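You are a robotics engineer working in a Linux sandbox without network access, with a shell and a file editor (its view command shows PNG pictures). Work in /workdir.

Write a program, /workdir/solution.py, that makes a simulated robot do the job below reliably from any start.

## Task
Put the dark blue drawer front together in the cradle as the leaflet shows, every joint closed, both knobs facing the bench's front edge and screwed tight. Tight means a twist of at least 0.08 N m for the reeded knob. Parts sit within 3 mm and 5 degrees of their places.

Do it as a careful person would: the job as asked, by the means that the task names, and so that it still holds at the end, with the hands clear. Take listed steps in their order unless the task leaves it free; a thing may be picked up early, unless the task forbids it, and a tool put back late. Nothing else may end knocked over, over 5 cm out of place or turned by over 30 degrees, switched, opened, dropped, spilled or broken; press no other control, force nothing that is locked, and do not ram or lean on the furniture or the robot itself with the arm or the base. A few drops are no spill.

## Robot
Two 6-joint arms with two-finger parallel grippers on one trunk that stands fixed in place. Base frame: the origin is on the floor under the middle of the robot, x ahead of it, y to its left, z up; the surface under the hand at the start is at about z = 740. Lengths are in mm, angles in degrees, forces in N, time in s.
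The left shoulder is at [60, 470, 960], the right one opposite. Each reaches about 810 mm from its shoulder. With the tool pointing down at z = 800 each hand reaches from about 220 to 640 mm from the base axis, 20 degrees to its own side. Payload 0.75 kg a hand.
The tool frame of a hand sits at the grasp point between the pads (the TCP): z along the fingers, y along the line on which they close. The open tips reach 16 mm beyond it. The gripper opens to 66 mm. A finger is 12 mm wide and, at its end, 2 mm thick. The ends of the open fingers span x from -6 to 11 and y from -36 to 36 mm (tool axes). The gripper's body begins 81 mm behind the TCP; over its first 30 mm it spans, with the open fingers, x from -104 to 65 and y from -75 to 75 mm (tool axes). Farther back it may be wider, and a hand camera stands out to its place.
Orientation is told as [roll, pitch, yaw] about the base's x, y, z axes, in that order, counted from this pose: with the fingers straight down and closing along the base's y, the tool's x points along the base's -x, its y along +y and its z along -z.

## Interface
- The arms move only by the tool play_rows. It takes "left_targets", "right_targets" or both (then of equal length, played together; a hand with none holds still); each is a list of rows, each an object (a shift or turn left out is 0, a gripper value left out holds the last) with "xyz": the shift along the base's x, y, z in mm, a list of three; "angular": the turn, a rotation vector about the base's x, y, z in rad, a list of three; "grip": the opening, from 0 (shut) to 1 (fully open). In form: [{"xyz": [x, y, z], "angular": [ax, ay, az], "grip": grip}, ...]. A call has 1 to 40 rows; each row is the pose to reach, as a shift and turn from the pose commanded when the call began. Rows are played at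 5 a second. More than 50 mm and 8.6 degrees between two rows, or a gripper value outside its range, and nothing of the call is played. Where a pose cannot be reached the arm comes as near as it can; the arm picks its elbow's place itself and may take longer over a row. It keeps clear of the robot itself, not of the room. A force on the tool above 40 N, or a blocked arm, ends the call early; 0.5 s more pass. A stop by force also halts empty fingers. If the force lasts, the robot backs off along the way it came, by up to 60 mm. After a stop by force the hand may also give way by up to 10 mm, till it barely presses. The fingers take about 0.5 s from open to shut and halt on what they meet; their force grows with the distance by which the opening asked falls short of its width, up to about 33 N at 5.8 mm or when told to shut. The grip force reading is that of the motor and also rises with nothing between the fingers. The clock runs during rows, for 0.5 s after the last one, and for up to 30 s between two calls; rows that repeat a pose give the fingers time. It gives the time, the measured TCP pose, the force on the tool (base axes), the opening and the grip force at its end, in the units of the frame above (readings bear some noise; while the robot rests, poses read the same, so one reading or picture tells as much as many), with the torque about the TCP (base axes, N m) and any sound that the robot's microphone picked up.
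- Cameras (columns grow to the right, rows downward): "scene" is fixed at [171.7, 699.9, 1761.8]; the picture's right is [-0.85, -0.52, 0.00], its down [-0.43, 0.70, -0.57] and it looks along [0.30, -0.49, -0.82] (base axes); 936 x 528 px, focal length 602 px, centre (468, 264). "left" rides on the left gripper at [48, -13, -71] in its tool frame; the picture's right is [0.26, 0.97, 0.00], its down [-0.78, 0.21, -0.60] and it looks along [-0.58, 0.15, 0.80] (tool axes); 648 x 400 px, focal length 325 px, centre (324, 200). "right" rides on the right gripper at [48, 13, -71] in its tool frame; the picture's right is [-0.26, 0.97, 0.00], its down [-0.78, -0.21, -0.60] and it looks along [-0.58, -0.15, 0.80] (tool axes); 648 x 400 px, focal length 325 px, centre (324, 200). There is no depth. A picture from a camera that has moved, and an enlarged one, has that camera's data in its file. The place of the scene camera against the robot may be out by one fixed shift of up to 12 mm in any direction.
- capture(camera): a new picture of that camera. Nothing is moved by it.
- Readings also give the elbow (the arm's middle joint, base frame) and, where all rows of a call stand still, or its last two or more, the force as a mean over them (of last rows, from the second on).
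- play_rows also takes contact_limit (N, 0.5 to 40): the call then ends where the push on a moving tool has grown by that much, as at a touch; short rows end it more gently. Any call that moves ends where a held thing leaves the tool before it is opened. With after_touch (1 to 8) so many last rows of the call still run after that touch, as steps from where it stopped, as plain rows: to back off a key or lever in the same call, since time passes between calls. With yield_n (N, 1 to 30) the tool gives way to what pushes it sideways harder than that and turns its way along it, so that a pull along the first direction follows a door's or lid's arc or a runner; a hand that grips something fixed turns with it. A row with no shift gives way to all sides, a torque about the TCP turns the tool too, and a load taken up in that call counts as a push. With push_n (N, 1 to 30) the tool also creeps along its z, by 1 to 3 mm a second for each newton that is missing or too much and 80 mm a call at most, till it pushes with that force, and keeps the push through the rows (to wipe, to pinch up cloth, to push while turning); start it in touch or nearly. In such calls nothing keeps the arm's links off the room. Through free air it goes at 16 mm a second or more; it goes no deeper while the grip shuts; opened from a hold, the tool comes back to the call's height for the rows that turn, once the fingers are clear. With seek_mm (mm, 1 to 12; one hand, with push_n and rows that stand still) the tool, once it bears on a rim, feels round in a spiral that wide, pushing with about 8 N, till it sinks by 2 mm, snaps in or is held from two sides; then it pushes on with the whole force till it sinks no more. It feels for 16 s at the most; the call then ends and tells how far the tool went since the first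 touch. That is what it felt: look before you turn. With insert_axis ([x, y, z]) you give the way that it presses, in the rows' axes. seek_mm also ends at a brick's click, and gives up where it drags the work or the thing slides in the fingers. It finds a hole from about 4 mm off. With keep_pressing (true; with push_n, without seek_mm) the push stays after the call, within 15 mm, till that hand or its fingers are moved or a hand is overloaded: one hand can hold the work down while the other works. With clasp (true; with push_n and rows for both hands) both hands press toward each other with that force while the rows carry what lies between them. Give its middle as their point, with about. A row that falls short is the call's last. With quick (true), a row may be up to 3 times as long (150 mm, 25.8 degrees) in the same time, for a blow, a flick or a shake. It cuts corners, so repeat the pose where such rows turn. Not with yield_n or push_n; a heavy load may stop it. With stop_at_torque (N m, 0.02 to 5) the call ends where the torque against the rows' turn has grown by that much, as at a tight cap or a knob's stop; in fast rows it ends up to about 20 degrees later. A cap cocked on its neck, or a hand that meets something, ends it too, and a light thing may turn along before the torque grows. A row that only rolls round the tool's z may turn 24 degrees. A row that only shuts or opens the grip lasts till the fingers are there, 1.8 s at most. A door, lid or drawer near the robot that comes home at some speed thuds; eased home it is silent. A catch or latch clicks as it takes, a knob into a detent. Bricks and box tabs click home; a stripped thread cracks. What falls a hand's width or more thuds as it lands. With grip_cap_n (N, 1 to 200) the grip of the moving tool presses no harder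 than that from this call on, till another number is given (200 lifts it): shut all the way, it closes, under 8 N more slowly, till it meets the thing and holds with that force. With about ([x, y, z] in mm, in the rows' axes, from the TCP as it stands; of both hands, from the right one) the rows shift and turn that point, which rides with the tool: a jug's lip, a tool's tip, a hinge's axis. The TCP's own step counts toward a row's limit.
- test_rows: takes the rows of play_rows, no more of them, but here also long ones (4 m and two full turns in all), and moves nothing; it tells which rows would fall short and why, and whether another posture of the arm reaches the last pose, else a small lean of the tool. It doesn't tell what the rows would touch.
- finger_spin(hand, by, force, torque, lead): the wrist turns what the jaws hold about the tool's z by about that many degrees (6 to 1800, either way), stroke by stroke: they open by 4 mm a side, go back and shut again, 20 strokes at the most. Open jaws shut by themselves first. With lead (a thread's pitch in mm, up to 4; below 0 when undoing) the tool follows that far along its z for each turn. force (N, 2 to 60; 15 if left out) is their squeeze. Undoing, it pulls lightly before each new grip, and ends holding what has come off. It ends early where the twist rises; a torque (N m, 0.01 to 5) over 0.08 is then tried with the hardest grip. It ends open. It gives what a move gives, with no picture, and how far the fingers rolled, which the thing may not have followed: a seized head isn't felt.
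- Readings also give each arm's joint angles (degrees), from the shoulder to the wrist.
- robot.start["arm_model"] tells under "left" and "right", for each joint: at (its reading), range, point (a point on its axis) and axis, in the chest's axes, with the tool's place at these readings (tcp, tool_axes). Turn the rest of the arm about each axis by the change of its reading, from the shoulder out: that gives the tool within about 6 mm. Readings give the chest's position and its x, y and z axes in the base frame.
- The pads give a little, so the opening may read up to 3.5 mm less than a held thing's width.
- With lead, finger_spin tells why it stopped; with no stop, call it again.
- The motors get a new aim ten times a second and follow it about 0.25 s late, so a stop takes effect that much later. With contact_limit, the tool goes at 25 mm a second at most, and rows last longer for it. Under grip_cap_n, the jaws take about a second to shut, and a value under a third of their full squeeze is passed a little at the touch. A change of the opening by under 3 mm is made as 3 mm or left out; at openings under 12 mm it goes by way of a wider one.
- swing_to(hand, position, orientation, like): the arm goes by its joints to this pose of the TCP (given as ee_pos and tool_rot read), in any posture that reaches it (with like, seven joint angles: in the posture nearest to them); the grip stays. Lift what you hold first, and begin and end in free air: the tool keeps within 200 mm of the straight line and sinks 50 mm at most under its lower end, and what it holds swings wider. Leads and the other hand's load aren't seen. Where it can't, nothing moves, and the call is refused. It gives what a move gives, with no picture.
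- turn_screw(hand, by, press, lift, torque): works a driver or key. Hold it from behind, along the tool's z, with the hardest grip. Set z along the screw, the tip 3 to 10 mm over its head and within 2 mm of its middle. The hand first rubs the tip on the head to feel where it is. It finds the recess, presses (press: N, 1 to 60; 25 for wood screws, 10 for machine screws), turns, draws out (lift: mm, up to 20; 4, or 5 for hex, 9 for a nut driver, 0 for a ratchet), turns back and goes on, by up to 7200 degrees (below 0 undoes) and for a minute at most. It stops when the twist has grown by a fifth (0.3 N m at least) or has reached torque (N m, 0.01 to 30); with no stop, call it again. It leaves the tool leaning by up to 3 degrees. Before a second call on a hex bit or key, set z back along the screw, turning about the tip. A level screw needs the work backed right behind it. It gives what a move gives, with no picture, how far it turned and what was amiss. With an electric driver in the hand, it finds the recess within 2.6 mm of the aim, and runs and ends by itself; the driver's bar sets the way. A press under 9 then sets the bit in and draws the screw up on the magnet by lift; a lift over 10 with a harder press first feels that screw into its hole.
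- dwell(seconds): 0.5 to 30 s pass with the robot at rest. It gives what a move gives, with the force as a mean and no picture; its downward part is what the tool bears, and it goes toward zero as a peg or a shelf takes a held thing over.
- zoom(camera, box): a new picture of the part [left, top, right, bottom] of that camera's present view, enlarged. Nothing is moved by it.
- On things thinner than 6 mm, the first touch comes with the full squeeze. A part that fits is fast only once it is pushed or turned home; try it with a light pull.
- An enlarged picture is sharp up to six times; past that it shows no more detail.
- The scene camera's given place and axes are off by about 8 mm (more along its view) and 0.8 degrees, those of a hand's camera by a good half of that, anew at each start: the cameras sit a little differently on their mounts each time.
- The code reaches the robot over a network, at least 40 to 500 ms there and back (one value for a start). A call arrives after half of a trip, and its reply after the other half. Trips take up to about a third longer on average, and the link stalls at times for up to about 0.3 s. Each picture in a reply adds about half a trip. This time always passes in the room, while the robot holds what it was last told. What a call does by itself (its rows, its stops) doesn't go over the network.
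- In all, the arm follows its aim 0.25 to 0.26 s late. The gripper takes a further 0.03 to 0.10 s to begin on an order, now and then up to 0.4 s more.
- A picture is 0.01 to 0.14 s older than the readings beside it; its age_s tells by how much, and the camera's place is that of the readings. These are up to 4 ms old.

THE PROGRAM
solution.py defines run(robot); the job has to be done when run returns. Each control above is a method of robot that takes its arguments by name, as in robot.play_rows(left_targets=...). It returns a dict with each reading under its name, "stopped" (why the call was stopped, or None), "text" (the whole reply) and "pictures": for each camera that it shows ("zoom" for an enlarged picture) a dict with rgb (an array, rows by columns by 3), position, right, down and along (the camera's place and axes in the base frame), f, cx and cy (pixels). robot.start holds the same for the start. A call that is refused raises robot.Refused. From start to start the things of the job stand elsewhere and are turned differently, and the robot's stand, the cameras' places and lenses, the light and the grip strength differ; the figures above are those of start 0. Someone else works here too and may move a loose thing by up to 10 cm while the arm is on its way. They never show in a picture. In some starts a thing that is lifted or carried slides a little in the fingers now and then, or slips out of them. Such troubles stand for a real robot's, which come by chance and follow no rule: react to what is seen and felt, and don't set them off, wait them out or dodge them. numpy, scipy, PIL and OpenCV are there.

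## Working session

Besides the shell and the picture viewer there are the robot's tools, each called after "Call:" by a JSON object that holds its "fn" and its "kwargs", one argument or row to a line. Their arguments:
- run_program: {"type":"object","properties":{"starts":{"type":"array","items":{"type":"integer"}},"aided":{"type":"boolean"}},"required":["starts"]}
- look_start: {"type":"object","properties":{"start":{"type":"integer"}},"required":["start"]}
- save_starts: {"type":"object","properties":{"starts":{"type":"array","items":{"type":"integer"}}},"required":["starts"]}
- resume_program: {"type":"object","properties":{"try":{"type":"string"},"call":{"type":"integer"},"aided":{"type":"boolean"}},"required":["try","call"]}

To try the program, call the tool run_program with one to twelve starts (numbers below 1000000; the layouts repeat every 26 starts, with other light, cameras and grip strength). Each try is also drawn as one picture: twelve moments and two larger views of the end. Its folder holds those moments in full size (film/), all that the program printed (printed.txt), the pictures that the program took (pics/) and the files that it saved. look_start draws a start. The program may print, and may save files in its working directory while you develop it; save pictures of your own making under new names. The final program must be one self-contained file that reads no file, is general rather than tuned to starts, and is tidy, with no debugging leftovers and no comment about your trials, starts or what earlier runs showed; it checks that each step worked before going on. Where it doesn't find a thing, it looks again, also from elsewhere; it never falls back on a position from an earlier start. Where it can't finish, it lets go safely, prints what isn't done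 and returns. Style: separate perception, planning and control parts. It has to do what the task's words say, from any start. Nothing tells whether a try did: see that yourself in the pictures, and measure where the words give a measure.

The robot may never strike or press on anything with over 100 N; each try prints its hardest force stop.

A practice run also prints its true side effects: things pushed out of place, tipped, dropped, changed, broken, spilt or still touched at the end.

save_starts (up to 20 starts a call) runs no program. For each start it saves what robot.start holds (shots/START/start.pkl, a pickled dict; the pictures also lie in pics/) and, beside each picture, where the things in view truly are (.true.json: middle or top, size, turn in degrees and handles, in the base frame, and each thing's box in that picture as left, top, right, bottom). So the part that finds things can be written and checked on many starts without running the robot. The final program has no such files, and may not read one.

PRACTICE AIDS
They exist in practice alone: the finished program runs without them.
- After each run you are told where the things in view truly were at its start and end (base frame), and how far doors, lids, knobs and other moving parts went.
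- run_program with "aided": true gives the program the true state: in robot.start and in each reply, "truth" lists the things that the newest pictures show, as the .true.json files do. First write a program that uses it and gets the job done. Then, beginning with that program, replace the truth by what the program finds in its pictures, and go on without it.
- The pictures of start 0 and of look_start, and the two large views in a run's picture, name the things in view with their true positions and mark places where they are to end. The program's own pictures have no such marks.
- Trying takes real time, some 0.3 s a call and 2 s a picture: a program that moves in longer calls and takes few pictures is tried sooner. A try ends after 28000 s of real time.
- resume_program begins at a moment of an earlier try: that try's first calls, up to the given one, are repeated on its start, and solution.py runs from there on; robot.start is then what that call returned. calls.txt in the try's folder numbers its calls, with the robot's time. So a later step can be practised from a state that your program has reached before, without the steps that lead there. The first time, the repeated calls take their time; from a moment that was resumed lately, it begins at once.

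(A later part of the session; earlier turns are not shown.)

```bash
cd /workdir; tail -n +420 dev/g_plan.py; cat dev/h_drive.py
```

```text
                        options.append(Option(1.5 + pick.cost + meeting.cost, pick.arm, pick.grasp, pose=T))
        return cheapest(options) or cheapest(Option(pick.cost + 6, pick.arm, pick.grasp, pose=T) for pick in picks)

    def handover(self, hand, grasp, tries=700):
        """Where the part, held in this grasp, can pass to the other hand in a grasp that leads home."""
        takers = [put for (taker, _), put in self.puts.items() if taker != hand and not put.grasp.swivels
                  and self._compatible(hand, grasp, put.grasp)]
        takers = sorted(takers, key=lambda put: put.cost + put.grasp.cost)[:10]
        giver, taker, meetings = self.arms[hand].holding(grasp.width, self.thing.kind, grasp.hold), self.arms[other(hand)], []
        for _ in range(tries * bool(takers)):
            R = axes_from(RANDOM.normal((0.3, 0.7 * SIDE[hand], -0.5), 0.4), RANDOM.normal(size=3))
            T = pose(R @ grasp.hold[:3, :3], RANDOM.uniform((335, -110, 860), (470, 110, 1060)))
            first = giver.reaching(T @ grasp.tool)
            for put in takers if first else ():
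                second = taker.reaching(T @ put.grasp.tool)
                if second:
                    cost = put.cost + put.grasp.cost + strain(first.q) + strain(second.q) + (T[2, 3] - 860) / 400
                    meetings.append(Option(cost, first, put.grasp, pose=T))
        for meeting in sorted(meetings, key=lambda option: option.cost)[:60]:
            T, taking = meeting.pose, meeting.grasp
            if (self.space.clearance(meeting.arm) < IN_TRANSIT + 5).any():
                continue
            coming = self.space.with_arms(meeting.arm).along(taker.holding(taking.opening), taking.approach(T), AT_WORK + (3, 4, 0, 0))
            holder = coming and coming[0][0].holding(taking.width)
            if coming and self.space.with_arms(holder).along(giver.holding(grasp.opening), grasp.approach(T), AT_WORK):
                return meeting
        return None

    def _compatible(self, hand, grasp, taking):
        """Whether two hands can be on the part in these grasps at once."""
        def points(hand, grasp):
            tips = [probes + side * grasp.opening / 2 * EY for side, probes in FINGER_PROBES.items()]
            balls = np.vstack([HAND_SPHERES[hand] + (0, 0, 0, 7)] + [np.c_[tip, np.full(len(tip), 7)] for tip in tips])
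            return apply(grasp.tool, balls[:, :3]), balls[:, 3]

        (a, ra), (b, rb) = points(hand, grasp), points(other(hand), taking)
        return (cdist(a, b) - ra[:, None] - rb).min() > 3

    def regrasp(self, T):
        """A hold on the part, which stands in its slot at T, in which it can be brought home."""
        options = []
        for (hand, _), put in self.puts.items():
            option = self.reach(hand, put.grasp.turned(put.turn), T, 4 * DEG)
            options.append(option and Option(option.cost + put.cost, option.arm, option.grasp))
        return cheapest(options)

    def resting_place(self, hand, grasp, is_bare):
        """Where to lay the part down so that it is out of the way and easy to take; with less care if need be."""
        kind, options = self.thing.kind, []
        others = [column[len(Workspace.FIXED):] for column in self.space.blocks]
        for count in range(24000):
            careless = count > 14000
            if careless and options or sum(option.cost < 1.6 + len(options) / 40 for option in options) >= 4:
                break
            attitude = kind.rests[count % len(kind.rests)]
            place = RANDOM.uniform((BENCH_FRONT + 25, -560, 0), (640, 560, 8 * careless))
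            T = pose(rot_z(RANDOM.uniform(-np.pi, np.pi)) @ attitude,
                     place + (0, self.space.middle, BENCH_Z - (kind.probes @ attitude[2]).min()))
            points = apply(T, kind.probes)
            if not is_bare(points) or block_distances(points, others).min() < (8 if careless else 22):
                continue
            down = self.pick(hand, grasp, T, 8 * DEG * careless)
            if down:
                picks = (self.pick(*key, T) for key in self.puts or itertools.product(SIDE, self.grasps))
                onward = (self.direct if self.slot else cheapest)(filter(None, picks))
                cost = down.cost + (onward.cost if onward else 7) + abs(place[1]) / 800
                options.append(Option(cost, down.arm, grasp, pose=T))
        return cheapest(options)


def screwing(space, slot, rail, cradle):
    """How to screw a slot's knob tight: an option for the hand that turns it, and one for the other on the top rail."""
    panel = slot.base.nominal(cradle)
    planner, turners = Planner(space.with_thing(slot.base.thing, panel), slot.thing), []
    for hand, grasp in itertools.product(SIDE, SCREWING_GRASPS):
        option = planner.reach(hand, grasp, panel @ slot.raised(THREAD / 2), 8 * DEG)
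        if option:
            start, end = planner.space.stroke(option.at)
            option.cost += 3 - abs(end - start) + 0.3 * abs(option.at.q[5] - (start + end) / 2)
            option.sweep = [option.at.at(np.r_[option.at.q[:5], roll]) for roll in np.linspace(start, end, 7)]
            turners.append(option)
    plans = []
    for turner in filter(None, (cheapest(option for option in turners if option.arm.hand == hand) for hand in SIDE)):
        planner, holders = Planner(space, rail, None, turner.sweep + [turner.arm]), []
        for grasp in STEADYING_GRASPS:
            option = planner.reach(other(turner.arm.hand), grasp, space.things[rail])
            if option:
                option.cost += abs(option.at.tool[1, 3] - turner.at.tool[1, 3] - 30) / 150
                holders.append(option)
        holder = cheapest(holders)
        plans.append((turner.cost + (holder.cost if holder else 6), turner, holder))
    return min(plans, key=lambda plan: plan[0])[1:] if plans else (None, None)


def built(space, slots, cradle):
    """The workspace as it will be when some more slots are filled."""
    for slot in slots:
        if not slot.thing:
            space = space.with_thing(Thing(slot.title, slot.family, slot.kind), slot.nominal(cradle))
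    return space


def shut_in(space, thing, slots, cradle):
    """Whether a loose part lies where some slots are, or would be hard to take once they are filled."""
    T = space.things[thing]
    places = stacked([(shifted(slot.nominal(cradle), lift * EZ), slot.kind.blocks) for slot in slots for lift in (0, 30)])
    if block_distances(apply(T, thing.kind.probes), places).min() < 8:
        return True
    later = cheapest(Planner(built(space, slots, cradle), thing).picks(T))
    if later and later.cost < 1.5:
        return False
    now = cheapest(Planner(space, thing).picks(T))
    return bool(now) and (not later or later.cost > now.cost + 0.5)


def obstacles(space, thing):
    """The loose parts without which a part could be taken."""
    T = space.things[thing]
    return [part for part, there in space.things.items() if part is not thing and not part.placed
            and gap(there, T)[0] < 320 and Planner(space.with_thing(part), thing).picks(T)]


def viewpoint(space, arm, mount, points, hidden, facing=None, across=None, nearest=130):
    """A posture from which the arm's camera sees some points.

    hidden(arm, eye) tells the share of them that is hidden. The camera stands within 50 degrees of the
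    direction `facing`, and rather at a right angle to the direction `across`.
    """
    centre, options = points.mean(0), []
    aim = rot_x(-12 * DEG)
    for _ in range(2500):
        direction, distance = unit(RANDOM.normal(size=3)), nearest * RANDOM.uniform(1, 1.8) ** 2
        direction[2] = abs(direction[2])
        if facing is not None:
            direction = unit(facing + 0.75 * direction)
        camera = pose(axes_from(-direction, RANDOM.normal(size=3)) @ aim, centre + distance * direction)
        there = arm.reaching(camera @ inverse(mount))
        if there:
            cost = distance / 200 + strain(there.q) + np.abs(there.q - arm.q) @ Workspace.LEVERS / 2500
            cost += direction[2] ** 2 + (0 if across is None else 1.5 * (direction @ across) ** 2)
            options.append(Option(cost, there, None, eye=camera[:3, 3]))
    best = None
    for option in sorted(options, key=lambda option: option.cost):
        if best and option.cost > best.cost:
            break
        if (space.clearance(option.arm) > IN_TRANSIT + 3).all():
            option.cost += 4 * hidden(option.arm, option.eye)
            best = cheapest([best, option])
    return best and best.arm


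def free_depth(things, leaflet):
    """For each y of Workspace.YS: up to which x the bench is free, judged by the leaflet and by what lies before it."""
    def aside(points, margin):
        return np.maximum(np.abs(Workspace.YS[:, None] - points[:, 1]) - margin, 0)

    points = np.vstack([apply(T, thing.kind.probes) for thing, T in things.items()])
    used = np.maximum((points[:, 0] + 15 - 0.5 * aside(points, 60)).max(1), np.median(points[:, 0]) + 60)
    if len(leaflet) < 200:
        return used
    return np.clip((leaflet[:, 0] - 15 + 0.8 * aside(leaflet, 40)).min(1), used, 800)


# ======================================================================================
# Control: driving the soft arms
# ======================================================================================


class Drive:
    """Turns wanted joint readings into commands. It learns the arm's sag and friction as it goes.

    Rows count from a commanded pose that the robot doesn't tell, so that is estimated too.
    """

    STIFFNESS = np.array([43, 265, 227, 10.4, 37, 10.4])
    SMALLEST_MOVE = np.array([0.03, 0.03, 0.04, 0.1, 0.08, 0.12]) * DEG

    def __init__(self, hand, q):
        self.hand, self.q, self.load = hand, q, (0.0, np.zeros(3))
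        self.sag = np.array([0.23, 0.07, 0.75, 0.4]) * DEG
        self.friction = np.array([0.19, 1.0, 0.45, 0.18, 0.27, 0.21]) * DEG
        self.cov = np.diag(np.r_[np.zeros(6), np.array([0.05, 0.04, 0.4, 0.4]) * DEG, 0.15 * self.friction] ** 2)
        self.forget_aim(q)

    def forget_aim(self, q):
        """Takes the command to be the one that would leave the arm at q."""
        self.q, self.way = q, np.zeros(6)
        self.aim = self.command(q, self.way)
        self.cov[:6, :] = self.cov[:, :6] = 0
        self.cov[:6, :6] = np.diag(np.r_[np.full(3, 2 * DEG), np.full(3, 12)] ** 2)
        self.learn(q)

    def droop(self, q):
        posture = Posture(self.hand, q)
        own = posture.weight_torques()
        return np.r_[0, self.sag, 0] * own + (posture.weight_torques(*self.load) - own) / self.STIFFNESS

    def command(self, q, way):
        return Posture(self.hand, q - self.droop(q) + self.friction * way).tool

    def commands(self, path):
        """The poses to command for a path of joint readings, pushing each joint the way it has to go."""
        poses, rest, way = [], self.q, np.zeros(6)
        for q in path:
            moves = np.abs(q - rest) > self.SMALLEST_MOVE
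            way, rest = np.where(moves, np.sign(q - rest), way), np.where(moves, q, rest)
            poses.append(self.command(q, way))
        self.way = way
        return poses

    def lead(self, q, force, point):
        """How far beyond q the joints must be sent to press with a force (N) at a point."""
        return Posture(self.hand, q).twists().T @ np.r_[cross(point, force), force] / 1000 / self.STIFFNESS

    def learn(self, q):
        """Takes in where the joints came to rest in free air."""
        aimed = joint_angles(self.hand, self.aim)
        travel, self.q = np.abs(q - self.q).max(), q
        if aimed is None:
            return
        self.cov[:6, :6] += np.diag(np.r_[np.full(3, 0.1 * DEG), np.full(3, 0.3)] ** 2) * (1 + 6 * min(travel, 0.5))
        posture = Posture(self.hand, aimed)
        errors = twists(posture.tool)
        errors[3:, 3:] = np.eye(3)
        rates = np.c_[np.linalg.lstsq(posture.twists(), errors, rcond=1e-6)[0],
                      np.diag(posture.weight_torques())[:, 1:5], -np.diag(self.way)]
        noise = np.where(self.way != 0, 0.06 * DEG, 0.7 * self.friction)
        gain = self.cov @ rates.T @ np.linalg.inv(rates @ self.cov @ rates.T + np.diag(noise ** 2))
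        step = gain @ (q - aimed - self.droop(q) + self.friction * self.way)
        self.cov = self.cov - gain @ rates @ self.cov
        self.aim = pose(self.aim[:3, :3] @ rotation(step[:3]), self.aim[:3, 3] + step[3:6])
        self.sag, self.friction = self.sag + step[6:10], np.maximum(self.friction + step[10:], 0.05 * DEG)


class Arms:
    """The robot's two arms: plays paths of joint readings and keeps the latest readings."""

    ROW_SHIFT, ROW_TURN, ROW_ROLL, ROWS = 49.0, 8.4 * DEG, 23 * DEG, 40

    def __init__(self, robot):
        self.robot = robot
        self.take(robot.start)
        self.drives = {hand: Drive(hand, self.q[hand]) for hand in SIDE}

    def take(self, reply):
        self.reply = reply
        self.q = {hand: joint_angles(hand, tool_reading(reply, hand)) for hand in SIDE}
        for hand, q in self.q.items():
            if q is None:
                self.q[hand] = np.delete(reply[hand + "_joint angles"], 2) * DEG
        self.opening = {hand: reply[hand + "_grip_width"] for hand in SIDE}
        return reply

    def follow(self, paths, openings=None, free=True, **options):
        """Plays a path for each hand named; returns why it was stopped, or None."""
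        stopped = self.play({hand: self.drives[hand].commands(path) for hand, path in paths.items()},
                            openings, **options)
        if free and not stopped:
            for hand in paths:
                self.drives[hand].learn(self.q[hand])
        return stopped

    def play(self, commands, openings=None, **options):
        """Commands a list of poses for each hand named, in rows that are short enough."""
        count = max(map(len, commands.values()))
        steps = [{hand: self.drives[hand].aim for hand in commands}]
        for k in range(count):
            last, step = steps[-1], {hand: poses[min(k, len(poses) - 1)] for hand, poses in commands.items()}
            size = max(np.max(np.divide(gap(last[hand], step[hand]), (self.ROW_SHIFT, self.ROW_TURN)))
                       for hand in step)
            pieces = int(size) + 1
            steps += [{hand: blend(last[hand], step[hand], n / pieces) for hand in step}
                      for n in range(1, pieces + 1)]
        for first in range(1, len(steps), self.ROWS):
            chunk = steps[first:first + self.ROWS]
            rows = {hand + "_targets": [self._row(hand, step[hand], (openings or {}).get(hand)) for step in chunk]
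                    for hand in commands}
            stopped = self.take(self.robot.play_rows(**rows, **options))["stopped"]
            for hand in commands:
                self.drives[hand].aim = chunk[-1][hand]
                if stopped:
                    self.drives[hand].forget_aim(self.q[hand])
            if stopped:
                return stopped
        return None

    def twist(self, hand, moves, squeeze):
        """Makes some moves, each an opening and then an angle of the last joint; returns the torque at the end."""
        drive, rows, rolled = self.drives[hand], [], 0.0
        start = joint_angles(hand, drive.aim)[5]
        for opening, angle in moves:
            goal = SIDE[hand] * (angle - start)
            rows += [{"angular": (roll * drive.aim[:3, 2]).tolist(), "grip": opening / FULL_OPENING}
                     for roll in np.linspace(rolled, goal, int(abs(goal - rolled) / self.ROW_ROLL) + 2)]
            rolled = goal
        reply = self.take(self.robot.play_rows(**{hand + "_targets": rows}, grip_cap_n=squeeze))
        drive.aim, drive.q = drive.aim @ pose(rot_z(rolled)), self.q[hand]
        if reply["stopped"]:
            drive.forget_aim(self.q[hand])
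        return -np.dot(reply[hand + "_wrist_torque"], tool_reading(reply, hand)[:3, 2])

    def _row(self, hand, target, opening):
        aim = self.drives[hand].aim
        row = {"xyz": (target[:3, 3] - aim[:3, 3]).tolist(),
               "angular": rotation_vector(target[:3, :3] @ aim[:3, :3].T).tolist()}
        if opening is not None:
            row["grip"] = float(np.clip(opening / FULL_OPENING, 0, 1))
        return row
```

```bash
cd /workdir; cat dev/i_hands.py dev/k_job.py
```

```text
# ======================================================================================
# Control: moving and looking
# ======================================================================================


class Setback(Exception):
    """Something didn't go as planned."""


class Lost(Setback):
    """A part isn't where it was taken to be."""

    def __init__(self, thing):
        super().__init__(f"the {thing.family} isn't where it should be")
        self.thing = thing


def joint_path(start, waypoints, stride):
    """Joint angles for rows that pass some waypoints, with about `stride` mm between them."""
    path = []
    for end in waypoints:
        count = int(np.linalg.norm((end - start) * Workspace.LEVERS) / stride) + 1
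        path += [start + (end - start) * k / count for k in range(1, count + 1)] + [end]
        start = end
    return path


class Hands:
    """Moves the arms through the scene and keeps the scene up to date."""

    def __init__(self, robot):
        self.robot, self.arms, self.scene = robot, Arms(robot), Scene(robot.start)
        self.lenses = {camera: Picture(raw) for camera, raw in robot.start["pictures"].items()}
        self.back = self.bare = self.steadying = None
        self.middle = np.mean([tool_reading(robot.start, hand)[1, 3] for hand in SIDE])
        self.sync()

    def sync(self):
        self.scene.read(self.arms.q, self.arms.opening)
        for hand, drive in self.arms.drives.items():
            drive.load = self.scene.load(hand)

    def arm(self, hand):
        """The arm as it truly stands."""
        scene, thing = self.scene, self.scene.held(hand)
        tool, values = scene.tools[hand], scene.belief.values
        cargo = (thing.kind, values[thing.name]) if thing else ()
        return Arm(hand, tool.q + tool.slack(values, tool.torques), values[hand][10:], scene.opening[hand], *cargo)

    def space(self):
        things = {thing: self.scene.pose(thing) for thing in self.scene.things if not thing.holder}
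        back = np.full(len(Workspace.YS), 520.0) if self.back is None else self.back
        return Workspace(things, [self.arm(hand) for hand in SIDE], back, self.middle)

    def grips(self, hand):
        """Whether the fingers' opening bears out that the hand holds something."""
        thing = self.scene.held(hand)
        return bool(thing) and self.scene.opening[hand] > max(thing.grasp.width - 5, 1.2)

    # Moves

    def follow(self, paths, opening=None, **options):
        """Plays paths of joint readings; a stop is a setback."""
        stopped = self.arms.follow(paths, dict.fromkeys(paths, opening), **options)
        self.sync()
        for hand in paths:
            if self.scene.held(hand) and not self.grips(hand):
                raise Lost(self.scene.held(hand))
        if stopped:
            raise Setback(f"the arm was stopped: {stopped}")

    def travel(self, goal, opening=None):
        """Takes an arm through free air to a posture, with the other one out of its way."""
        if not goal:
            raise Setback("a pose is out of reach")
        hand = goal.hand
        busy = self.scene.held(other(hand)) or self.steadying == other(hand)
        for margin in [AT_WORK + 3] if busy else [IN_TRANSIT, AT_WORK]:
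            arm, space = self.arm(hand), self.space()
            arm = arm.holding(max(arm.opening, opening or 0), arm.kind, arm.hold)
            spare = np.minimum(space.with_arms().clearance(arm.at(goal.q)), margin)
            route = (space.clearance(arm.at(goal.q)) >= spare).all() and space.route(arm, goal.q)
            if route:
                slack = arm.q - self.arms.q[hand]
                return self.follow({hand: [q - slack for q in joint_path(arm.q, route, 38 if arm.kind else 50)]}, opening)
            if margin is IN_TRANSIT:
                self.park(other(hand))
        raise Setback(f"there is no way for the {hand} arm")

    def park(self, hand):
        arm = self.arm(hand)
        goal = arm.reaching(pose(TOOL_DOWN, (300, shoulder(hand)[1], 1030)))
        if np.abs(goal.q - arm.q).max() < 3 * DEG:
            return
        route = self.space().route(arm, goal.q)
        if not route:
            raise Setback(f"the {hand} arm can't get clear")
        self.follow({hand: [q - arm.q + self.arms.q[hand] for q in joint_path(arm.q, route, 50)]})

    def line(self, hand, tools, stride):
        """Joint readings along straight lines through some tool poses."""
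        path, start = [], self.scene.tool(hand)
        for end in tools:
            distance, angle = gap(start, end)
            count = int(max(distance, 200 * angle) / stride) + 1
            path += [self.scene.readings_for(hand, blend(start, end, k / count)) for k in range(1, count + 1)]
            start = end
        if any(q is None for q in path):
            raise Setback(f"the {hand} arm can't reach")
        return path

    def glide(self, hand, *tools, stride=12, **options):
        self.follow({hand: self.line(hand, tools, stride)}, **options)

    def settle(self, hand, tool, points, tolerance, way=np.zeros(3)):
        """Brings the tool to a pose, till some points (in tool axes) are within the tolerance; along `way`, thrice that."""
        for attempt in range(5):
            misses = apply(self.scene.tool(hand), points) - apply(tool, points)
            miss = np.linalg.norm(misses - np.outer(misses @ way, way) * 2 / 3, axis=1).max()
            if miss < tolerance * (1 + 0.2 * attempt):
                return
            self.glide(hand, tool)

    def press(self, hand, tool, force, stride=6):
        """Goes toward a pose in touch with something, and presses there with a force."""
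        path = self.line(hand, [tool], stride)
        lead = self.arms.drives[hand].lead(path[-1], force, tool[:3, 3])
        self.follow({hand: path + [path[-1] + lead]}, free=False)

    def ease(self, hand):
        """Takes the push off the arm where it stands."""
        self.arms.drives[hand].q = self.arms.q[hand]
        self.follow({hand: [self.arms.q[hand]]}, free=False)

    def grip(self, hand, opening):
        self.arms.play({hand: [self.arms.drives[hand].aim] * 2}, {hand: opening}, grip_cap_n=HARDEST_GRIP)
        self.sync()

    # Looks

    def view(self, camera, focus=None, lasting=False):
        """A new view; it is enlarged to the points in focus if they are small in it."""
        if focus is not None:
            lens = self.lenses[camera]
            pixels, depth = lens.pixels(self.scene.belief.pose(self.scene.camera(camera)), focus)
            size = lens.size * max((np.ptp(pixels, axis=0) + 90 * lens.f / abs(depth.mean())) / lens.size).clip(0.2, 1)
            corner = np.clip((pixels.min(0) + pixels.max(0) - size) / 2, 0, lens.size - size)
            if size[0] < 0.75 * lens.size[0]:
                raw = self.robot.zoom(camera=camera, box=np.r_[corner, corner + size].astype(int).tolist())
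                return self.scene.view(camera, raw["pictures"]["zoom"], True, lasting)
        return self.scene.view(camera, self.robot.capture(camera=camera)["pictures"][camera], False, lasting)

    def expect(self, views, thing):
        """Takes in some views, which must show a thing about where it is taken to be."""
        if self.scene.track(views, [thing]):
            raise Lost(thing)

    def hidden_share(self, arm, eye, points):
        """The share of some points that a camera on this arm, in another posture, wouldn't see."""
        scene = self.scene
        tools = {**scene.tools, arm.hand: ToolFrame(arm.hand, arm.hand + " play",
                                                    arm.q - self.arm(arm.hand).q + self.arms.q[arm.hand], 0)}
        placed = [(scene.belief.pose(frame), shape) for frame, shape in scene.bodies() + scene.robot_bodies(tools)]
        depth = first_hits(eye, points - eye, placed)[0]
        camera = arm.tool @ scene.belief.values[arm.hand + " camera"]
        lens = self.lenses[arm.hand]
        pixels, ahead = lens.pixels(camera, points)
        return np.mean((depth < 1 - 6 / np.linalg.norm(points - eye, axis=1)) | ~lens.shows(pixels, 10) | (ahead < 0))

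    def viewpoint(self, hand, points, avoid=(), **wishes):
        space = self.space()
        return viewpoint(space.with_arms(*space.arms, *avoid), self.arm(hand), self.scene.belief.values[hand + " camera"],
                         points, lambda arm, eye: self.hidden_share(arm, eye, points), **wishes)

    def lookout(self, hand, x, y, turn):
        """The arm over a spot of its half of the bench, or as near to that as it comes from its own side."""
        axes = rot_z(turn * SIDE[hand]) @ rot_y(12 * DEG) @ TOOL_DOWN
        tools = (pose(axes, (x, self.middle - SIDE[hand] * (y + more), 1030)) for more in range(0, 150, 25))
        return next(filter(None, map(self.arm(hand).reaching, tools)), None)

    def survey(self):
        """Looks over the whole bench with all three cameras, till everything is found."""
        scene, views = self.scene, []
        for attempt, stops in enumerate((((330, 470), (330, 300), (330, 150)), ((280, 220), (400, 400)),
                                         ((420, 170), (280, 520)))):
            for x, y in stops:
                goals = {hand: goal for hand in SIDE if (goal := self.lookout(hand, x, y, 0.3 * attempt))}
                if scene.things:
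                    for goal in goals.values():
                        self.travel(goal, None if scene.held(goal.hand) else FULL_OPENING)
                else:
                    self.follow({hand: joint_path(self.arms.q[hand], [goal.q], 50) for hand, goal in goals.items()})
                views += [self.view(camera, lasting=True) for camera in ["scene"] * (y != 300) + list(SIDE)]
            tied = scene.survey(views)
            if not scene.missing():
                break
        for view, thing in itertools.product(tied, scene.loose("rail") + scene.loose("upright")):
            if not thing.identified:
                scene.read_grooves(view, thing)
        bench = scene.bench_map(tied)
        self.bare = bench.bare(apply(scene.pose(t), t.kind.probes) for t in scene.loose() if t.kind is not PANEL)
        scene.forget_views()
        if scene.missing():
            raise Setback("not found: " + ", ".join(scene.missing()))
        if self.back is None:
            self.middle = scene.pose(scene.cradle)[1, 3]
            self.back = free_depth(self.space().things, bench.leaflet(self.middle))

    def is_bare(self, points):
        """Whether the bench under some points was seen to be empty."""
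        cells = BenchMap.cells(points)
        return bool((cells >= 0).all() and (cells < self.bare.shape).all() and self.bare[cells[:, 0], cells[:, 1]].all()
                    and points[:, 0].min() > BENCH_FRONT + 5)

    def identify(self):
        """Looks at the narrow faces of rails and uprights till it is known which is which and where the grooves are."""
        scene, tried = self.scene, []
        while unseen := scene.identify():
            def order(face):
                return tried.count(face), (scene.pose(face[0])[:3, :3] @ scene.narrow_face(*face)[0]) @ (1, 0, -2)

            thing, side = face = min(unseen, key=order)
            if tried.count(face) > 1:
                raise Setback(f"the groove of the {thing.family} can't be made out")
            tried.append(face)
            T, (normal, points) = scene.pose(thing), scene.narrow_face(thing, side)
            points = apply(T, points[::16, 3:12:2].reshape(-1, 3))
            hands = sorted((hand for hand in SIDE if not scene.held(hand)), key=lambda hand: SIDE[hand] * T[1, 3])
            goal = next(filter(None, (self.viewpoint(hand, points, facing=unit(T[:3, :3] @ normal + 0.5 * EZ))
                                      for hand in hands)), None)
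            if goal:
                self.travel(goal, FULL_OPENING)
                view = self.view(goal.hand)
                self.expect([view], thing)
                for part in scene.loose("rail") + scene.loose("upright"):
                    if not part.identified:
                        scene.read_grooves(view, part)


# ======================================================================================
# Control: the job
# ======================================================================================


class Job(Fitter):
    """Follows the leaflet's steps."""

    PIECES_OF_WORK, SETBACKS, CORRECTIONS = 70, 16, 5

    def __init__(self, robot):
        super().__init__(robot)
        self.steps = assembly()
        self.slots, self.top = [slot for step in self.steps[1:] for slot in step], self.steps[-2][0]
        self.failures, self.corrections, self.stale, self.faults, self.moved = 0, 0, False, [], set()
        for hand in SIDE:
            self.scene.place_camera(hand, self.scene.view(hand, robot.start["pictures"][hand]))

    def take_stock(self):
        """Finds every thing's place, and which way round it lies."""
        if self.stale or self.scene.missing():
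            self.stale = False
            self.survey()
        self.identify()

    def strike_out(self):
        """Opens the slots again whose parts are gone from them."""
        self.steps[0][0].thing = self.scene.cradle
        for slot in self.slots:
            if slot.thing not in self.scene.things:
                slot.thing, slot.fast = None, False

    def move_aside(self, thing, slot=None):
        """Lays a held part down where it can be taken for a slot, or else where it is out of the way."""
        space, cradle = self.space(), self.scene.pose(self.scene.cradle)
        if not slot:
            space = built(space, [slot for slot in self.slots if slot.kind is not KNOB], cradle)
        option = Planner(space, thing, slot).resting_place(thing.holder, self.grasp_of(thing), self.is_bare)
        if not option:
            raise Setback(f"there is no room to lay the {thing.family} down")
        self.moved.add(thing)
        self.lay_down(thing, option)

    def clear_away(self, things):
        """Moves the first of some loose parts that can be taken out of the way; False if none can."""
        for thing in things:
            option = Planner(self.space(), thing).best_pick(self.scene.pose(thing))
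            if option:
                self.pick(thing, option)
                self.move_aside(thing)
                return True
        return False

    def fill(self, slots):
        """Fills one of some slots, unless a part first has to be moved away that they would shut in."""
        scene, space, kind = self.scene, self.space(), slots[0].kind
        trapped = [thing for thing in scene.loose()
                   if thing not in self.moved and shut_in(space, thing, slots, scene.pose(scene.cradle))]
        parts = [thing for thing in trapped if thing.kind is kind][:1]
        stuck = [thing for thing in trapped if thing not in parts]
        if self.clear_away(stuck):
            return
        parts = parts or [thing for thing in scene.loose() if thing.kind is kind]
        options = [Option(option.cost, option.arm, option.grasp, slot=slot, thing=thing)
                   for slot, thing in itertools.product(slots, parts)
                   if (option := Planner(space, thing, slot).best_pick(scene.pose(thing)))]
        choice = cheapest(options)
        if stuck or not choice:
            if self.clear_away(part for thing in stuck or parts for part in obstacles(space, thing)):
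                return
        if not choice:
            raise Setback(f"no part for the {slots[0].title} can be taken")
        self.pick(choice.thing, choice)
        self.deliver(choice.thing, sorted(slots, key=lambda slot: slot is not choice.slot))

    def deliver(self, thing, slots):
        """Puts a held part into one of some slots, if need be by the other hand, or else lays it down."""
        slots = [slot for slot in slots if slot.kind is thing.kind and not slot.thing]
        for _ in range(2):
            planners = [Planner(self.space(), thing, slot) for slot in slots]
            for planner in planners:
                put = planner.put(thing.holder, self.grasp_of(thing), 4 * DEG)
                if put:
                    return self.insert(planner.slot, thing, put)
            meeting = next(filter(None, (planner.handover(thing.holder, self.grasp_of(thing)) for planner in planners)), None)
            if not meeting:
                break
            self.pass_on(thing, meeting)
        self.move_aside(thing, *slots[:1])

    def next_slots(self):
        """The slots of the first step that aren't done."""
        return next(filter(None, ([slot for slot in step if not slot.fast] for step in self.steps[1:])), [])

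    def inspect(self):
        """Looks at the whole front from both ends; returns the slots whose joints gape or whose parts are out of place."""
        scene, slots = self.scene, [slot for slot in self.slots if slot.thing]
        cradle = scene.pose(scene.cradle)
        for hand, s in SIDE.items():
            points = apply(cradle, list(itertools.product([-12], (-60 * s, -180 * s), (35, 120, 200))))
            goal = self.viewpoint(hand, points, facing=unit((-1, -1.2 * s, 0.7)), nearest=220)
            self.travel(goal, FULL_OPENING) if goal else self.park(hand)
        scene.sway()
        for slot in slots:
            scene.belief.loosen(slot.thing.name, spread(0.4, 0.6))
        self.expect([self.view(hand) for hand in SIDE], self.top.thing)
        cradle, faults = scene.pose(scene.cradle), []
        for slot in slots:
            distance, angle = gap(scene.pose(slot.thing), slot.nominal(cradle))
            gaping = slot.kind is RAIL and self.offsets(slot, slot.thing)[0].max() > 2
            if gaping or angle > 4 * DEG or distance > (6 if self.next_slots() else 3 if slot.kind is RAIL else 4):
                faults.append(slot)
        return faults

    def advance(self):
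        """Does the next piece of work; returns whether there is none left."""
        self.strike_out()
        for hand in SIDE:
            if self.scene.held(hand):
                self.deliver(self.scene.held(hand), self.next_slots() if self.failures < 3 else [])
                return False
        slots = self.next_slots()
        slack = next((slot for slot in slots if slot.thing), None)
        if self.stale or self.scene.missing() or self.scene.identify():
            self.take_stock()
        elif self.faults is None and self.top.fast:
            self.faults = self.inspect()
            if self.faults and self.corrections < self.CORRECTIONS:
                self.corrections += 1
                self.top.fast, self.faults = False, None
        elif slack and slack.kind is KNOB:
            self.faults = None
            self.tighten(slack, self.top)
        elif slack:
            self.reseat(slack)
        elif slots:
            self.fill(slots)
        else:
            return True
        return False

    def recover(self, trouble):
        """Forgets what has turned out to be wrong; after two failures in a row, all is looked over again."""
        print(f"Setback: {trouble}")
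        self.failures += 1
        self.stale = self.failures > 1
        for hand in SIDE:
            if self.scene.held(hand) and not self.grips(hand):
                self.scene.remove(self.scene.held(hand))
        if isinstance(trouble, Lost) and trouble.thing in self.scene.loose():
            self.scene.remove(trouble.thing)
        self.sync()

    def attempt(self, work):
        """Does some work and returns its result, or None after a setback."""
        try:
            return work()
        except (Setback, self.robot.Refused, np.linalg.LinAlgError) as trouble:
            self.recover(trouble)
            return None

    def carry_out(self):
        setbacks = 0
        for _ in range(self.PIECES_OF_WORK):
            finished = self.attempt(self.advance)
            if finished is None:
                setbacks += 1
            else:
                self.failures = 0
            if finished or setbacks == self.SETBACKS:
                break
        for thing in filter(None, map(self.scene.held, SIDE)):
            self.attempt(lambda: self.move_aside(thing))
        for hand in 2 * list(SIDE):
            self.attempt(lambda: self.park(hand))

    def report(self):
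        undone = [slot.title for slot in self.slots if not slot.fast or slot in (self.faults or [])]
        if undone:
            return "Not done: " + ", ".join(undone)
        return "The drawer front is done." if self.faults is not None else "Not done: the last check"


def run(robot):
    job = Job(robot)
    job.carry_out()
    print(job.report())
```

```bash
cd /workdir; cat dev/j_skills.py
```

```text
# ======================================================================================
# Control: taking, passing on and fitting parts
# ======================================================================================


class Fitter(Hands):
    """The skills of the job. Each checks its outcome and raises a Setback if that is wrong."""

    PADS = np.array([(0, 0, 12), (0, 0, -12), (0, 12, 0)], float)
    KNOB_CLEAR, LIGHT_GRIP, FIRM_GRIP, STEADYING_PUSH = 39.0, 8, 14, 12.0
    SNUG_TWIST, LASTING_TWIST, TIGHT_TWIST = 0.1, 0.17, 0.27

    def find(self, cameras, thing, focus=None):
        """Measures where a thing is, from the cameras named; those but the first are enlarged to the focus."""
        self.expect([self.view(camera, focus if k else None) for k, camera in enumerate(cameras)], thing)

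    def grasp_of(self, thing):
        return thing.grasp.measured(self.scene.belief.values[thing.name])

    def close_on(self, hand, thing, grasp, cameras):
        """From the end of the grasp's way in: goes in by sight and shuts the fingers."""
        scene = self.scene
        self.find(cameras, thing)
        self.glide(hand, grasp.approach(scene.pose(thing))[1])
        self.find(cameras, thing)
        try:
            tool = grasp.approach(scene.pose(thing))[0]
            self.glide(hand, tool, stride=7)
            self.settle(hand, tool, self.PADS, 1.3)
            self.grip(hand, 0)
            if not grasp.width - 4.2 < scene.opening[hand] < grasp.width + 2.5:
                raise Lost(thing)
        except Setback:
            self.open_and_leave(hand, grasp, scene.pose(thing))
            raise

    def open_and_leave(self, hand, grasp, T):
        self.grip(hand, grasp.opening)
        tools = grasp.approach(T)
        start = self.scene.tool(hand)
        self.glide(hand, *(shifted(start, tool[:3, 3] - tools[0][:3, 3]) for tool in tools[1:]), stride=8)

    def pick(self, thing, option):
        hand, grasp = option.arm.hand, option.grasp
        self.travel(option.arm, grasp.opening)
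        self.close_on(hand, thing, grasp, [hand])
        self.scene.hold(hand, thing, grasp)
        self.sync()
        self.glide(hand, shifted(self.scene.tool(hand), 45 * EZ), stride=9)
        self.find([hand], thing)

    def pass_on(self, thing, meeting):
        """Hands a part to the other hand."""
        scene, giver, taker, grasp = self.scene, thing.holder, other(thing.holder), meeting.grasp
        self.travel(meeting.arm)
        self.find([giver], thing)
        self.travel(self.arm(taker).reaching(grasp.approach(scene.pose(thing))[2], 6 * DEG), grasp.opening)
        self.close_on(taker, thing, grasp, [taker, giver])
        given, T = self.grasp_of(thing), scene.pose(thing)
        scene.hold(taker, thing, grasp)
        self.open_and_leave(giver, given, T)
        self.find([taker, giver], thing)

    def lay_down(self, thing, option):
        scene, hand = self.scene, thing.holder
        self.travel(self.arm(hand).reaching(shifted(option.pose @ option.grasp.tool, 45 * EZ), 6 * DEG))
        for height in (8, 0):
            scene.track([self.view(hand)], [thing])
            self.glide(hand, shifted(option.pose @ self.grasp_of(thing).tool, (height - 1) * EZ), stride=8, free=height > 0)
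        self.ease(hand)
        grasp = self.grasp_of(thing)
        scene.let_go(thing)
        self.open_and_leave(hand, grasp, scene.pose(thing))
        self.find([hand], thing)

    # Fitting a part into its slot

    def aim(self, slot, thing, lift, nudge=0.0, roll=0.0):
        """The tool's pose with the held part so far from home, shifted by the nudge and turned round the way in."""
        T = slot.socket(self.scene.pose) @ shifted(slot.raised(lift), nudge) @ pose(rot_x(roll))
        return T @ self.grasp_of(thing).tool

    def offsets(self, slot, thing, nudge=0.0):
        """How far the part's leading points are from home: along the way in, and aside from it; and its turn."""
        T, points = inverse(slot.socket(self.scene.pose)) @ self.scene.pose(thing), slot.leading_points()
        ways = apply(T, points) - apply(slot.offset, points) - nudge
        lifts = -ways @ slot.way
        return lifts, np.linalg.norm(ways + lifts[:, None] * slot.way, axis=1), gap(T, slot.offset)[1]

    def joint_points(self, slot, lift):
        """Points that show the part's leading end and what it goes into."""
        base = self.scene.pose(slot.base.thing)
        return np.vstack([apply(base @ slot.raised(lift + more), slot.leading_points()) for more in (0, 10)])

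    def watch(self, hand, slot, grasp, anew=False):
        """Puts the free hand's camera where it sees the joint, or sees it from a new side; returns the cameras to use."""
        arm, base, points = self.arm(hand), self.scene.pose(slot.base.thing), self.joint_points(slot, slot.depth + 6)
        tools = [base @ slot.raised(lift) @ grasp.tool for lift in (0, slot.depth / 2, slot.depth)]
        tools += grasp.approach(base @ slot.offset)[1:]
        tools += [base @ slot.offset @ pose(rot_x(roll)) @ grasp.tool for roll in slot.rolls]
        avoid = [there for tool in tools if (there := arm.reaching(tool, np.pi))]
        if anew:
            across = 1.6 * unit(points.mean(0) - self.scene.belief.pose(self.scene.camera(other(hand)))[:3, 3])
        elif len(slot.guides) == 3:
            across = EX
        else:
            across = unit(points.mean(0) - (tools[2] @ self.scene.belief.values[hand + " camera"])[:3, 3])
        goal = self.viewpoint(other(hand), points, avoid, across=across)
        if not goal:
            self.park(other(hand))
            return [hand, "scene"]
        self.travel(goal, FULL_OPENING)
        return [hand, other(hand)]

    def line_up(self, slot, thing, entry, nudge, cameras):
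        """Brings the part's leading end, by sight, just short of an entry."""
        for attempt in range(6):
            points = apply(self.scene.belief.values[thing.name], slot.leading_points())
            self.settle(thing.holder, self.aim(slot, thing, entry + 3.5, nudge), points, 0.7, slot.way)
            self.find(cameras, thing, self.joint_points(slot, entry))
            lifts, aside, angle = self.offsets(slot, thing, nudge)
            if aside.max() < 0.9 + 0.2 * attempt and angle < (1.5 + 0.3 * attempt) * DEG and lifts.max() < entry + 7:
                return

    def push(self, slot, thing, lift, nudge, force):
        """Moves the part on to so far from home, and presses there with a force."""
        way = self.scene.pose(slot.base.thing)[:3, :3] @ slot.way
        self.press(thing.holder, self.aim(slot, thing, lift, nudge), force * way)
        return self.offsets(slot, thing)[0]

    def step_in(self, slot, thing, entry, nudge):
        """Takes the part gently a little past an entry."""
        if self.push(slot, thing, entry - 4.5, nudge, 0).max() > entry - 2.5:
            self.push(slot, thing, entry - 4.5, nudge, 3)

    def push_home(self, slot, thing, force):
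        """Pushes the part to its stop, harder where it sticks, and presses it there with a force."""
        lift, extra = self.offsets(slot, thing)[0].mean(), 0
        while extra < 15:
            target = max(lift - 16, slot.stop)
            before, lift = lift, self.push(slot, thing, target, 0, extra + force * (target == 0)).mean()
            if lift < slot.stop + 2:
                break
            extra += 5 * (before - lift < 2)

    def draw_back(self, slot, thing, lift):
        """Draws a held part straight back till it is so far from home."""
        way = self.scene.pose(slot.base.thing)[:3, :3] @ slot.way * (self.offsets(slot, thing)[0].min() - lift)
        self.glide(thing.holder, shifted(self.scene.tool(thing.holder), way), stride=8)

    def look_round(self, slot, thing, entry, cameras):
        """Puts less trust in what is known, and looks at a joint from where the cameras are and from a new side."""
        self.scene.relax(0.3)
        self.find(cameras, thing, self.joint_points(slot, entry))
        cameras[:] = self.watch(thing.holder, slot, self.grasp_of(thing), anew=True)
        self.find(cameras, thing, self.joint_points(slot, entry))

    def enter(self, slot, thing, cameras):
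        """Takes a held part as far into its slot as it goes without being turned, and looks after each step."""
        tries, pushes, entry = dict.fromkeys(slot.entries, 0), 0, slot.depth
        while True:
            self.scene.sway()
            self.find(cameras, thing, self.joint_points(slot, entry))
            lift = self.offsets(slot, thing)[0].max()
            entry = max((entry for entry in slot.entries if lift > entry - 1.8), default=0)
            if pushes and lift < slot.stop + 2 + 0.6 * pushes:
                return
            if pushes == 3 or entry and tries[entry] == len(slot.nudges(entry)):
                raise Setback(f"the {slot.title} won't go in")
            if entry:
                if tries[entry] == 2:
                    self.look_round(slot, thing, entry, cameras)
                nudge = slot.nudges(entry)[tries[entry]]
                tries[entry] += 1
                self.line_up(slot, thing, entry, nudge, cameras)
                self.step_in(slot, thing, entry, nudge)
            else:
                pushes += 1
                self.push_home(slot, thing, 5 * pushes)

    def set_upright(self, hand, tool):
        """Stands the front upright by its top rail. Leant back first, its foot slides up to the front cheeks."""
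        pivot = self.scene.pose(self.scene.cradle) @ pose(None, CHEEKS * EZ)
        self.press(hand, pivot @ pose(rot_y(3.5 * DEG)) @ inverse(pivot) @ tool, np.array([3, 0, -4]))
        self.settle(hand, shifted(tool, (0.5, 0, -1.5)), self.PADS, 0.9, EZ)

    def stand_up(self, slot, thing, cameras):
        """Brings a rail that is home and still held, and the front with it, to where it belongs in the cradle."""
        scene, hand = self.scene, thing.holder
        self.ease(hand)
        for attempt in range(3):
            home = slot.nominal(scene.pose(scene.cradle))
            ahead = -apply(inverse(home), scene.pose(thing)[:3, 3])[0]
            if abs(ahead) < 1 + 0.4 * attempt:
                break
            if slot.guides and ahead > 0 and not attempt:
                self.set_upright(hand, home @ self.grasp_of(thing).tool)
            else:
                self.settle(hand, home @ self.grasp_of(thing).tool, self.PADS, 0.6, EZ)
            scene.sway()
            self.find(cameras, thing)

    def fit(self, slot, thing, cameras):
        """Brings a part that is held before or in its slot home, and lets go of it."""
        scene, hand = self.scene, thing.holder
        try:
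            self.enter(slot, thing, cameras)
            if slot.kind is KNOB:
                self.glide(hand, *(self.aim(slot, thing, slot.stop, roll=roll) for roll in slot.rolls), stride=25, free=False)
            elif slot.kind is RAIL:
                self.stand_up(slot, thing, cameras)
        except Setback:
            if self.grips(hand):
                self.draw_back(slot, thing, slot.depth + 14)
                raise
            if self.offsets(slot, thing)[0].mean() > min(slot.entries) - 4:
                raise
        grasp, T = self.grasp_of(thing), scene.pose(thing)
        scene.seat(thing, slot.base.thing, inverse(scene.pose(slot.base.thing)) @ slot.socket(scene.pose) @ slot.raised(slot.stop))
        slot.thing = thing
        self.ease(hand)
        self.open_and_leave(hand, grasp, T)
        scene.sway()
        self.find(cameras, thing)
        if slot.kind is not KNOB:
            self.check_home(slot)

    def check_home(self, slot):
        lifts, aside, angle = self.offsets(slot, slot.thing)
        if lifts.mean() > 2.5 or lifts.max() > 4 or aside.max() > 4 or angle > 4 * DEG:
            raise Setback(f"the {slot.title} isn't home")
        self.scene.belief.observe(slot.thing.frame, slot.base.thing.frame, slot.offset, spread((0.3, 1.5, 0.7), (2.5, 0.6, 0.5)))
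        slot.fast = True

    def insert(self, slot, thing, put):
        """Takes a held part to its slot and puts it in."""
        hand = thing.holder
        self.scene.turn(thing, inverse(put.turn))
        self.travel(put.arm)
        self.find([hand], thing)
        self.glide(hand, self.aim(slot, thing, slot.depth + 12))
        self.fit(slot, thing, self.watch(hand, slot, self.grasp_of(thing)))

    def reseat(self, slot):
        """Takes hold of a part that doesn't sit right in its slot, and brings it home."""
        thing = slot.thing
        option = Planner(self.space(), thing, slot).regrasp(self.scene.pose(thing))
        if not option:
            raise Setback(f"the {slot.title} is out of reach")
        hand = option.arm.hand
        self.travel(option.arm, option.grasp.opening)
        cameras = self.watch(hand, slot, option.grasp)
        self.close_on(hand, thing, option.grasp, cameras)
        self.scene.hold(hand, thing, option.grasp)
        slot.thing = None
        self.sync()
        self.fit(slot, thing, cameras)

    # Screwing a knob tight

    def centre_on(self, hand, slot):
        """Measures a knob on its stud and puts the open fingers round it; returns how far it is from home."""
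        scene, knob = self.scene, slot.thing
        self.grip(hand, self.KNOB_CLEAR)
        scene.sway()
        scene.belief.loosen(knob.name, spread((0, 0.7, 0.7), (1, 0.3, 0.3)))
        self.find([hand], knob)
        axes = axes_from(scene.pose(slot.base.thing)[:3, 0], scene.tool(hand)[:3, 1])
        self.settle(hand, pose(axes, apply(scene.pose(knob), -KNOB_GRIP * EX)), self.PADS, 0.9)
        return self.offsets(slot, knob)[0].mean()

    def twist(self, hand, moves, squeeze):
        torque = self.arms.twist(hand, moves, squeeze)
        self.sync()
        return torque

    def run_down(self, hand, start, end, strokes):
        """Turns a knob by some light strokes while the hand stays centred; returns their number, and if it got stiff."""
        centre = self.scene.tool(hand)[:3, 3]
        for count in range(1, strokes + 1):
            torque = self.twist(hand, [(self.KNOB_CLEAR, start), (0, end)], self.LIGHT_GRIP)
            stiff = torque > self.SNUG_TWIST or self.scene.opening[hand] < 20
            if stiff or np.linalg.norm(self.scene.tool(hand)[:3, 3] - centre) > 2.5:
                break
        return count, stiff

    def feel_home(self, hand, start, end):
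        """Turns a knob by one stroke in short pieces; True as soon as it gets stiff."""
        self.twist(hand, [(self.KNOB_CLEAR, start), (0, start)], self.FIRM_GRIP)
        for angle in np.linspace(start, end, int(abs(end - start) / (22 * DEG)) + 2)[1:]:
            before = self.scene.tool(hand)[:3, 3]
            torque = self.twist(hand, [(0, angle)], self.FIRM_GRIP)
            jump = np.linalg.norm(self.scene.tool(hand)[:3, 3] - before)
            if torque > self.SNUG_TWIST + 0.02 or jump > 1.8 or self.scene.opening[hand] < KNOB_WIDTH - 4:
                return True
        return False

    def pull_tight(self, hand, start):
        """Turns a knob on by small steps with the hardest grip; True once it bears a twist that shows it tight."""
        torques = []
        self.twist(hand, [(self.KNOB_CLEAR, start)], HARDEST_GRIP)
        for angle in np.arange(1, 10) * 1.1 * DEG:
            torques.append(self.twist(hand, [(0, start + SIDE[hand] * angle)], HARDEST_GRIP))
            if self.scene.opening[hand] < KNOB_WIDTH - 6 or len(torques) > 3 and max(torques[-2:]) < self.SNUG_TWIST:
                return False
            if len(torques) > 1 and torques[-2] > self.SNUG_TWIST and torques[-1] > self.TIGHT_TWIST:
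                return True
        return np.mean(torques[-5:]) > self.LASTING_TWIST

    def screw(self, hand, slot):
        """Screws the knob that the hand is at down its stud and tight."""
        strokes, stiff, lift = 0, False, self.centre_on(hand, slot)
        start, end = self.space().stroke(self.arm(hand))
        lead = PITCH * max(abs(end - start) / (2 * np.pi), 0.1)
        while strokes * lead < 3 * THREAD:
            if lift < 2.5 and (stiff or lift < 0.7) and self.pull_tight(hand, start):
                slot.fast = True
                return
            if lift > THREAD - 0.3:
                self.grip(hand, 0)
                self.glide(hand, self.scene.tool(hand) @ pose(None, (lift - THREAD + 2) * EZ), free=False)
            free = min(int((lift - 1.5) / lead), 5)
            count, stiff = self.run_down(hand, start, end, free) if free > 0 else (1, self.feel_home(hand, start, end))
            strokes, lift = strokes + count, self.centre_on(hand, slot)
        raise Setback(f"the {slot.title} doesn't get tight")

    def steady(self, option, rail, cameras):
        """Takes hold of the top rail, stands the front upright and holds it down."""
        scene, hand = self.scene, option.arm.hand
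        self.travel(option.arm, option.grasp.opening)
        scene.sway()
        self.close_on(hand, rail.thing, option.grasp, cameras)
        self.steadying = hand
        target = tool = rail.nominal(scene.pose(scene.cradle)) @ option.grasp.tool
        self.settle(hand, tool, self.PADS, 0.8, EZ)
        for _ in range(3):
            self.press(hand, target, -self.STEADYING_PUSH * EZ)
            miss = (scene.tool(hand) - tool)[:3, 3] * (1, 1, 0)
            if np.linalg.norm(miss) < 1.2:
                break
            target = shifted(target, -miss)
        scene.sway()

    def release(self, option, rail):
        """Takes the steadying hand off the top rail, and leaves the front upright."""
        hand, home = option.arm.hand, rail.nominal(self.scene.pose(self.scene.cradle))
        self.steadying = None
        try:
            self.ease(hand)
            self.set_upright(hand, home @ option.grasp.tool)
        finally:
            self.open_and_leave(hand, option.grasp, home)
        self.scene.sway()

    def tighten(self, slot, rail):
        """Screws a knob tight that sits on its stud, while the other hand steadies the front if it can."""
        scene, knob = self.scene, slot.thing
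        turner, holder = screwing(self.space(), slot, rail.thing, scene.pose(scene.cradle))
        if not turner:
            raise Setback(f"the {slot.title} is out of reach")
        hand = turner.arm.hand
        self.travel(turner.arm, self.KNOB_CLEAR)
        try:
            if holder:
                self.steady(holder, rail, [other(hand), hand])
                if np.abs(self.arm(hand).q - turner.arm.q).max() > 5 * DEG:
                    self.travel(turner.arm, self.KNOB_CLEAR)
            self.find([hand], knob)
            self.glide(hand, turner.grasp.approach(scene.pose(slot.base.thing) @ slot.raised(THREAD))[1])
            try:
                self.screw(hand, slot)
            finally:
                T = scene.pose(knob)
                self.open_and_leave(hand, turner.grasp.measured(inverse(scene.tool(hand)) @ T), T)
        finally:
            if self.steadying:
                self.release(holder, rail)
```

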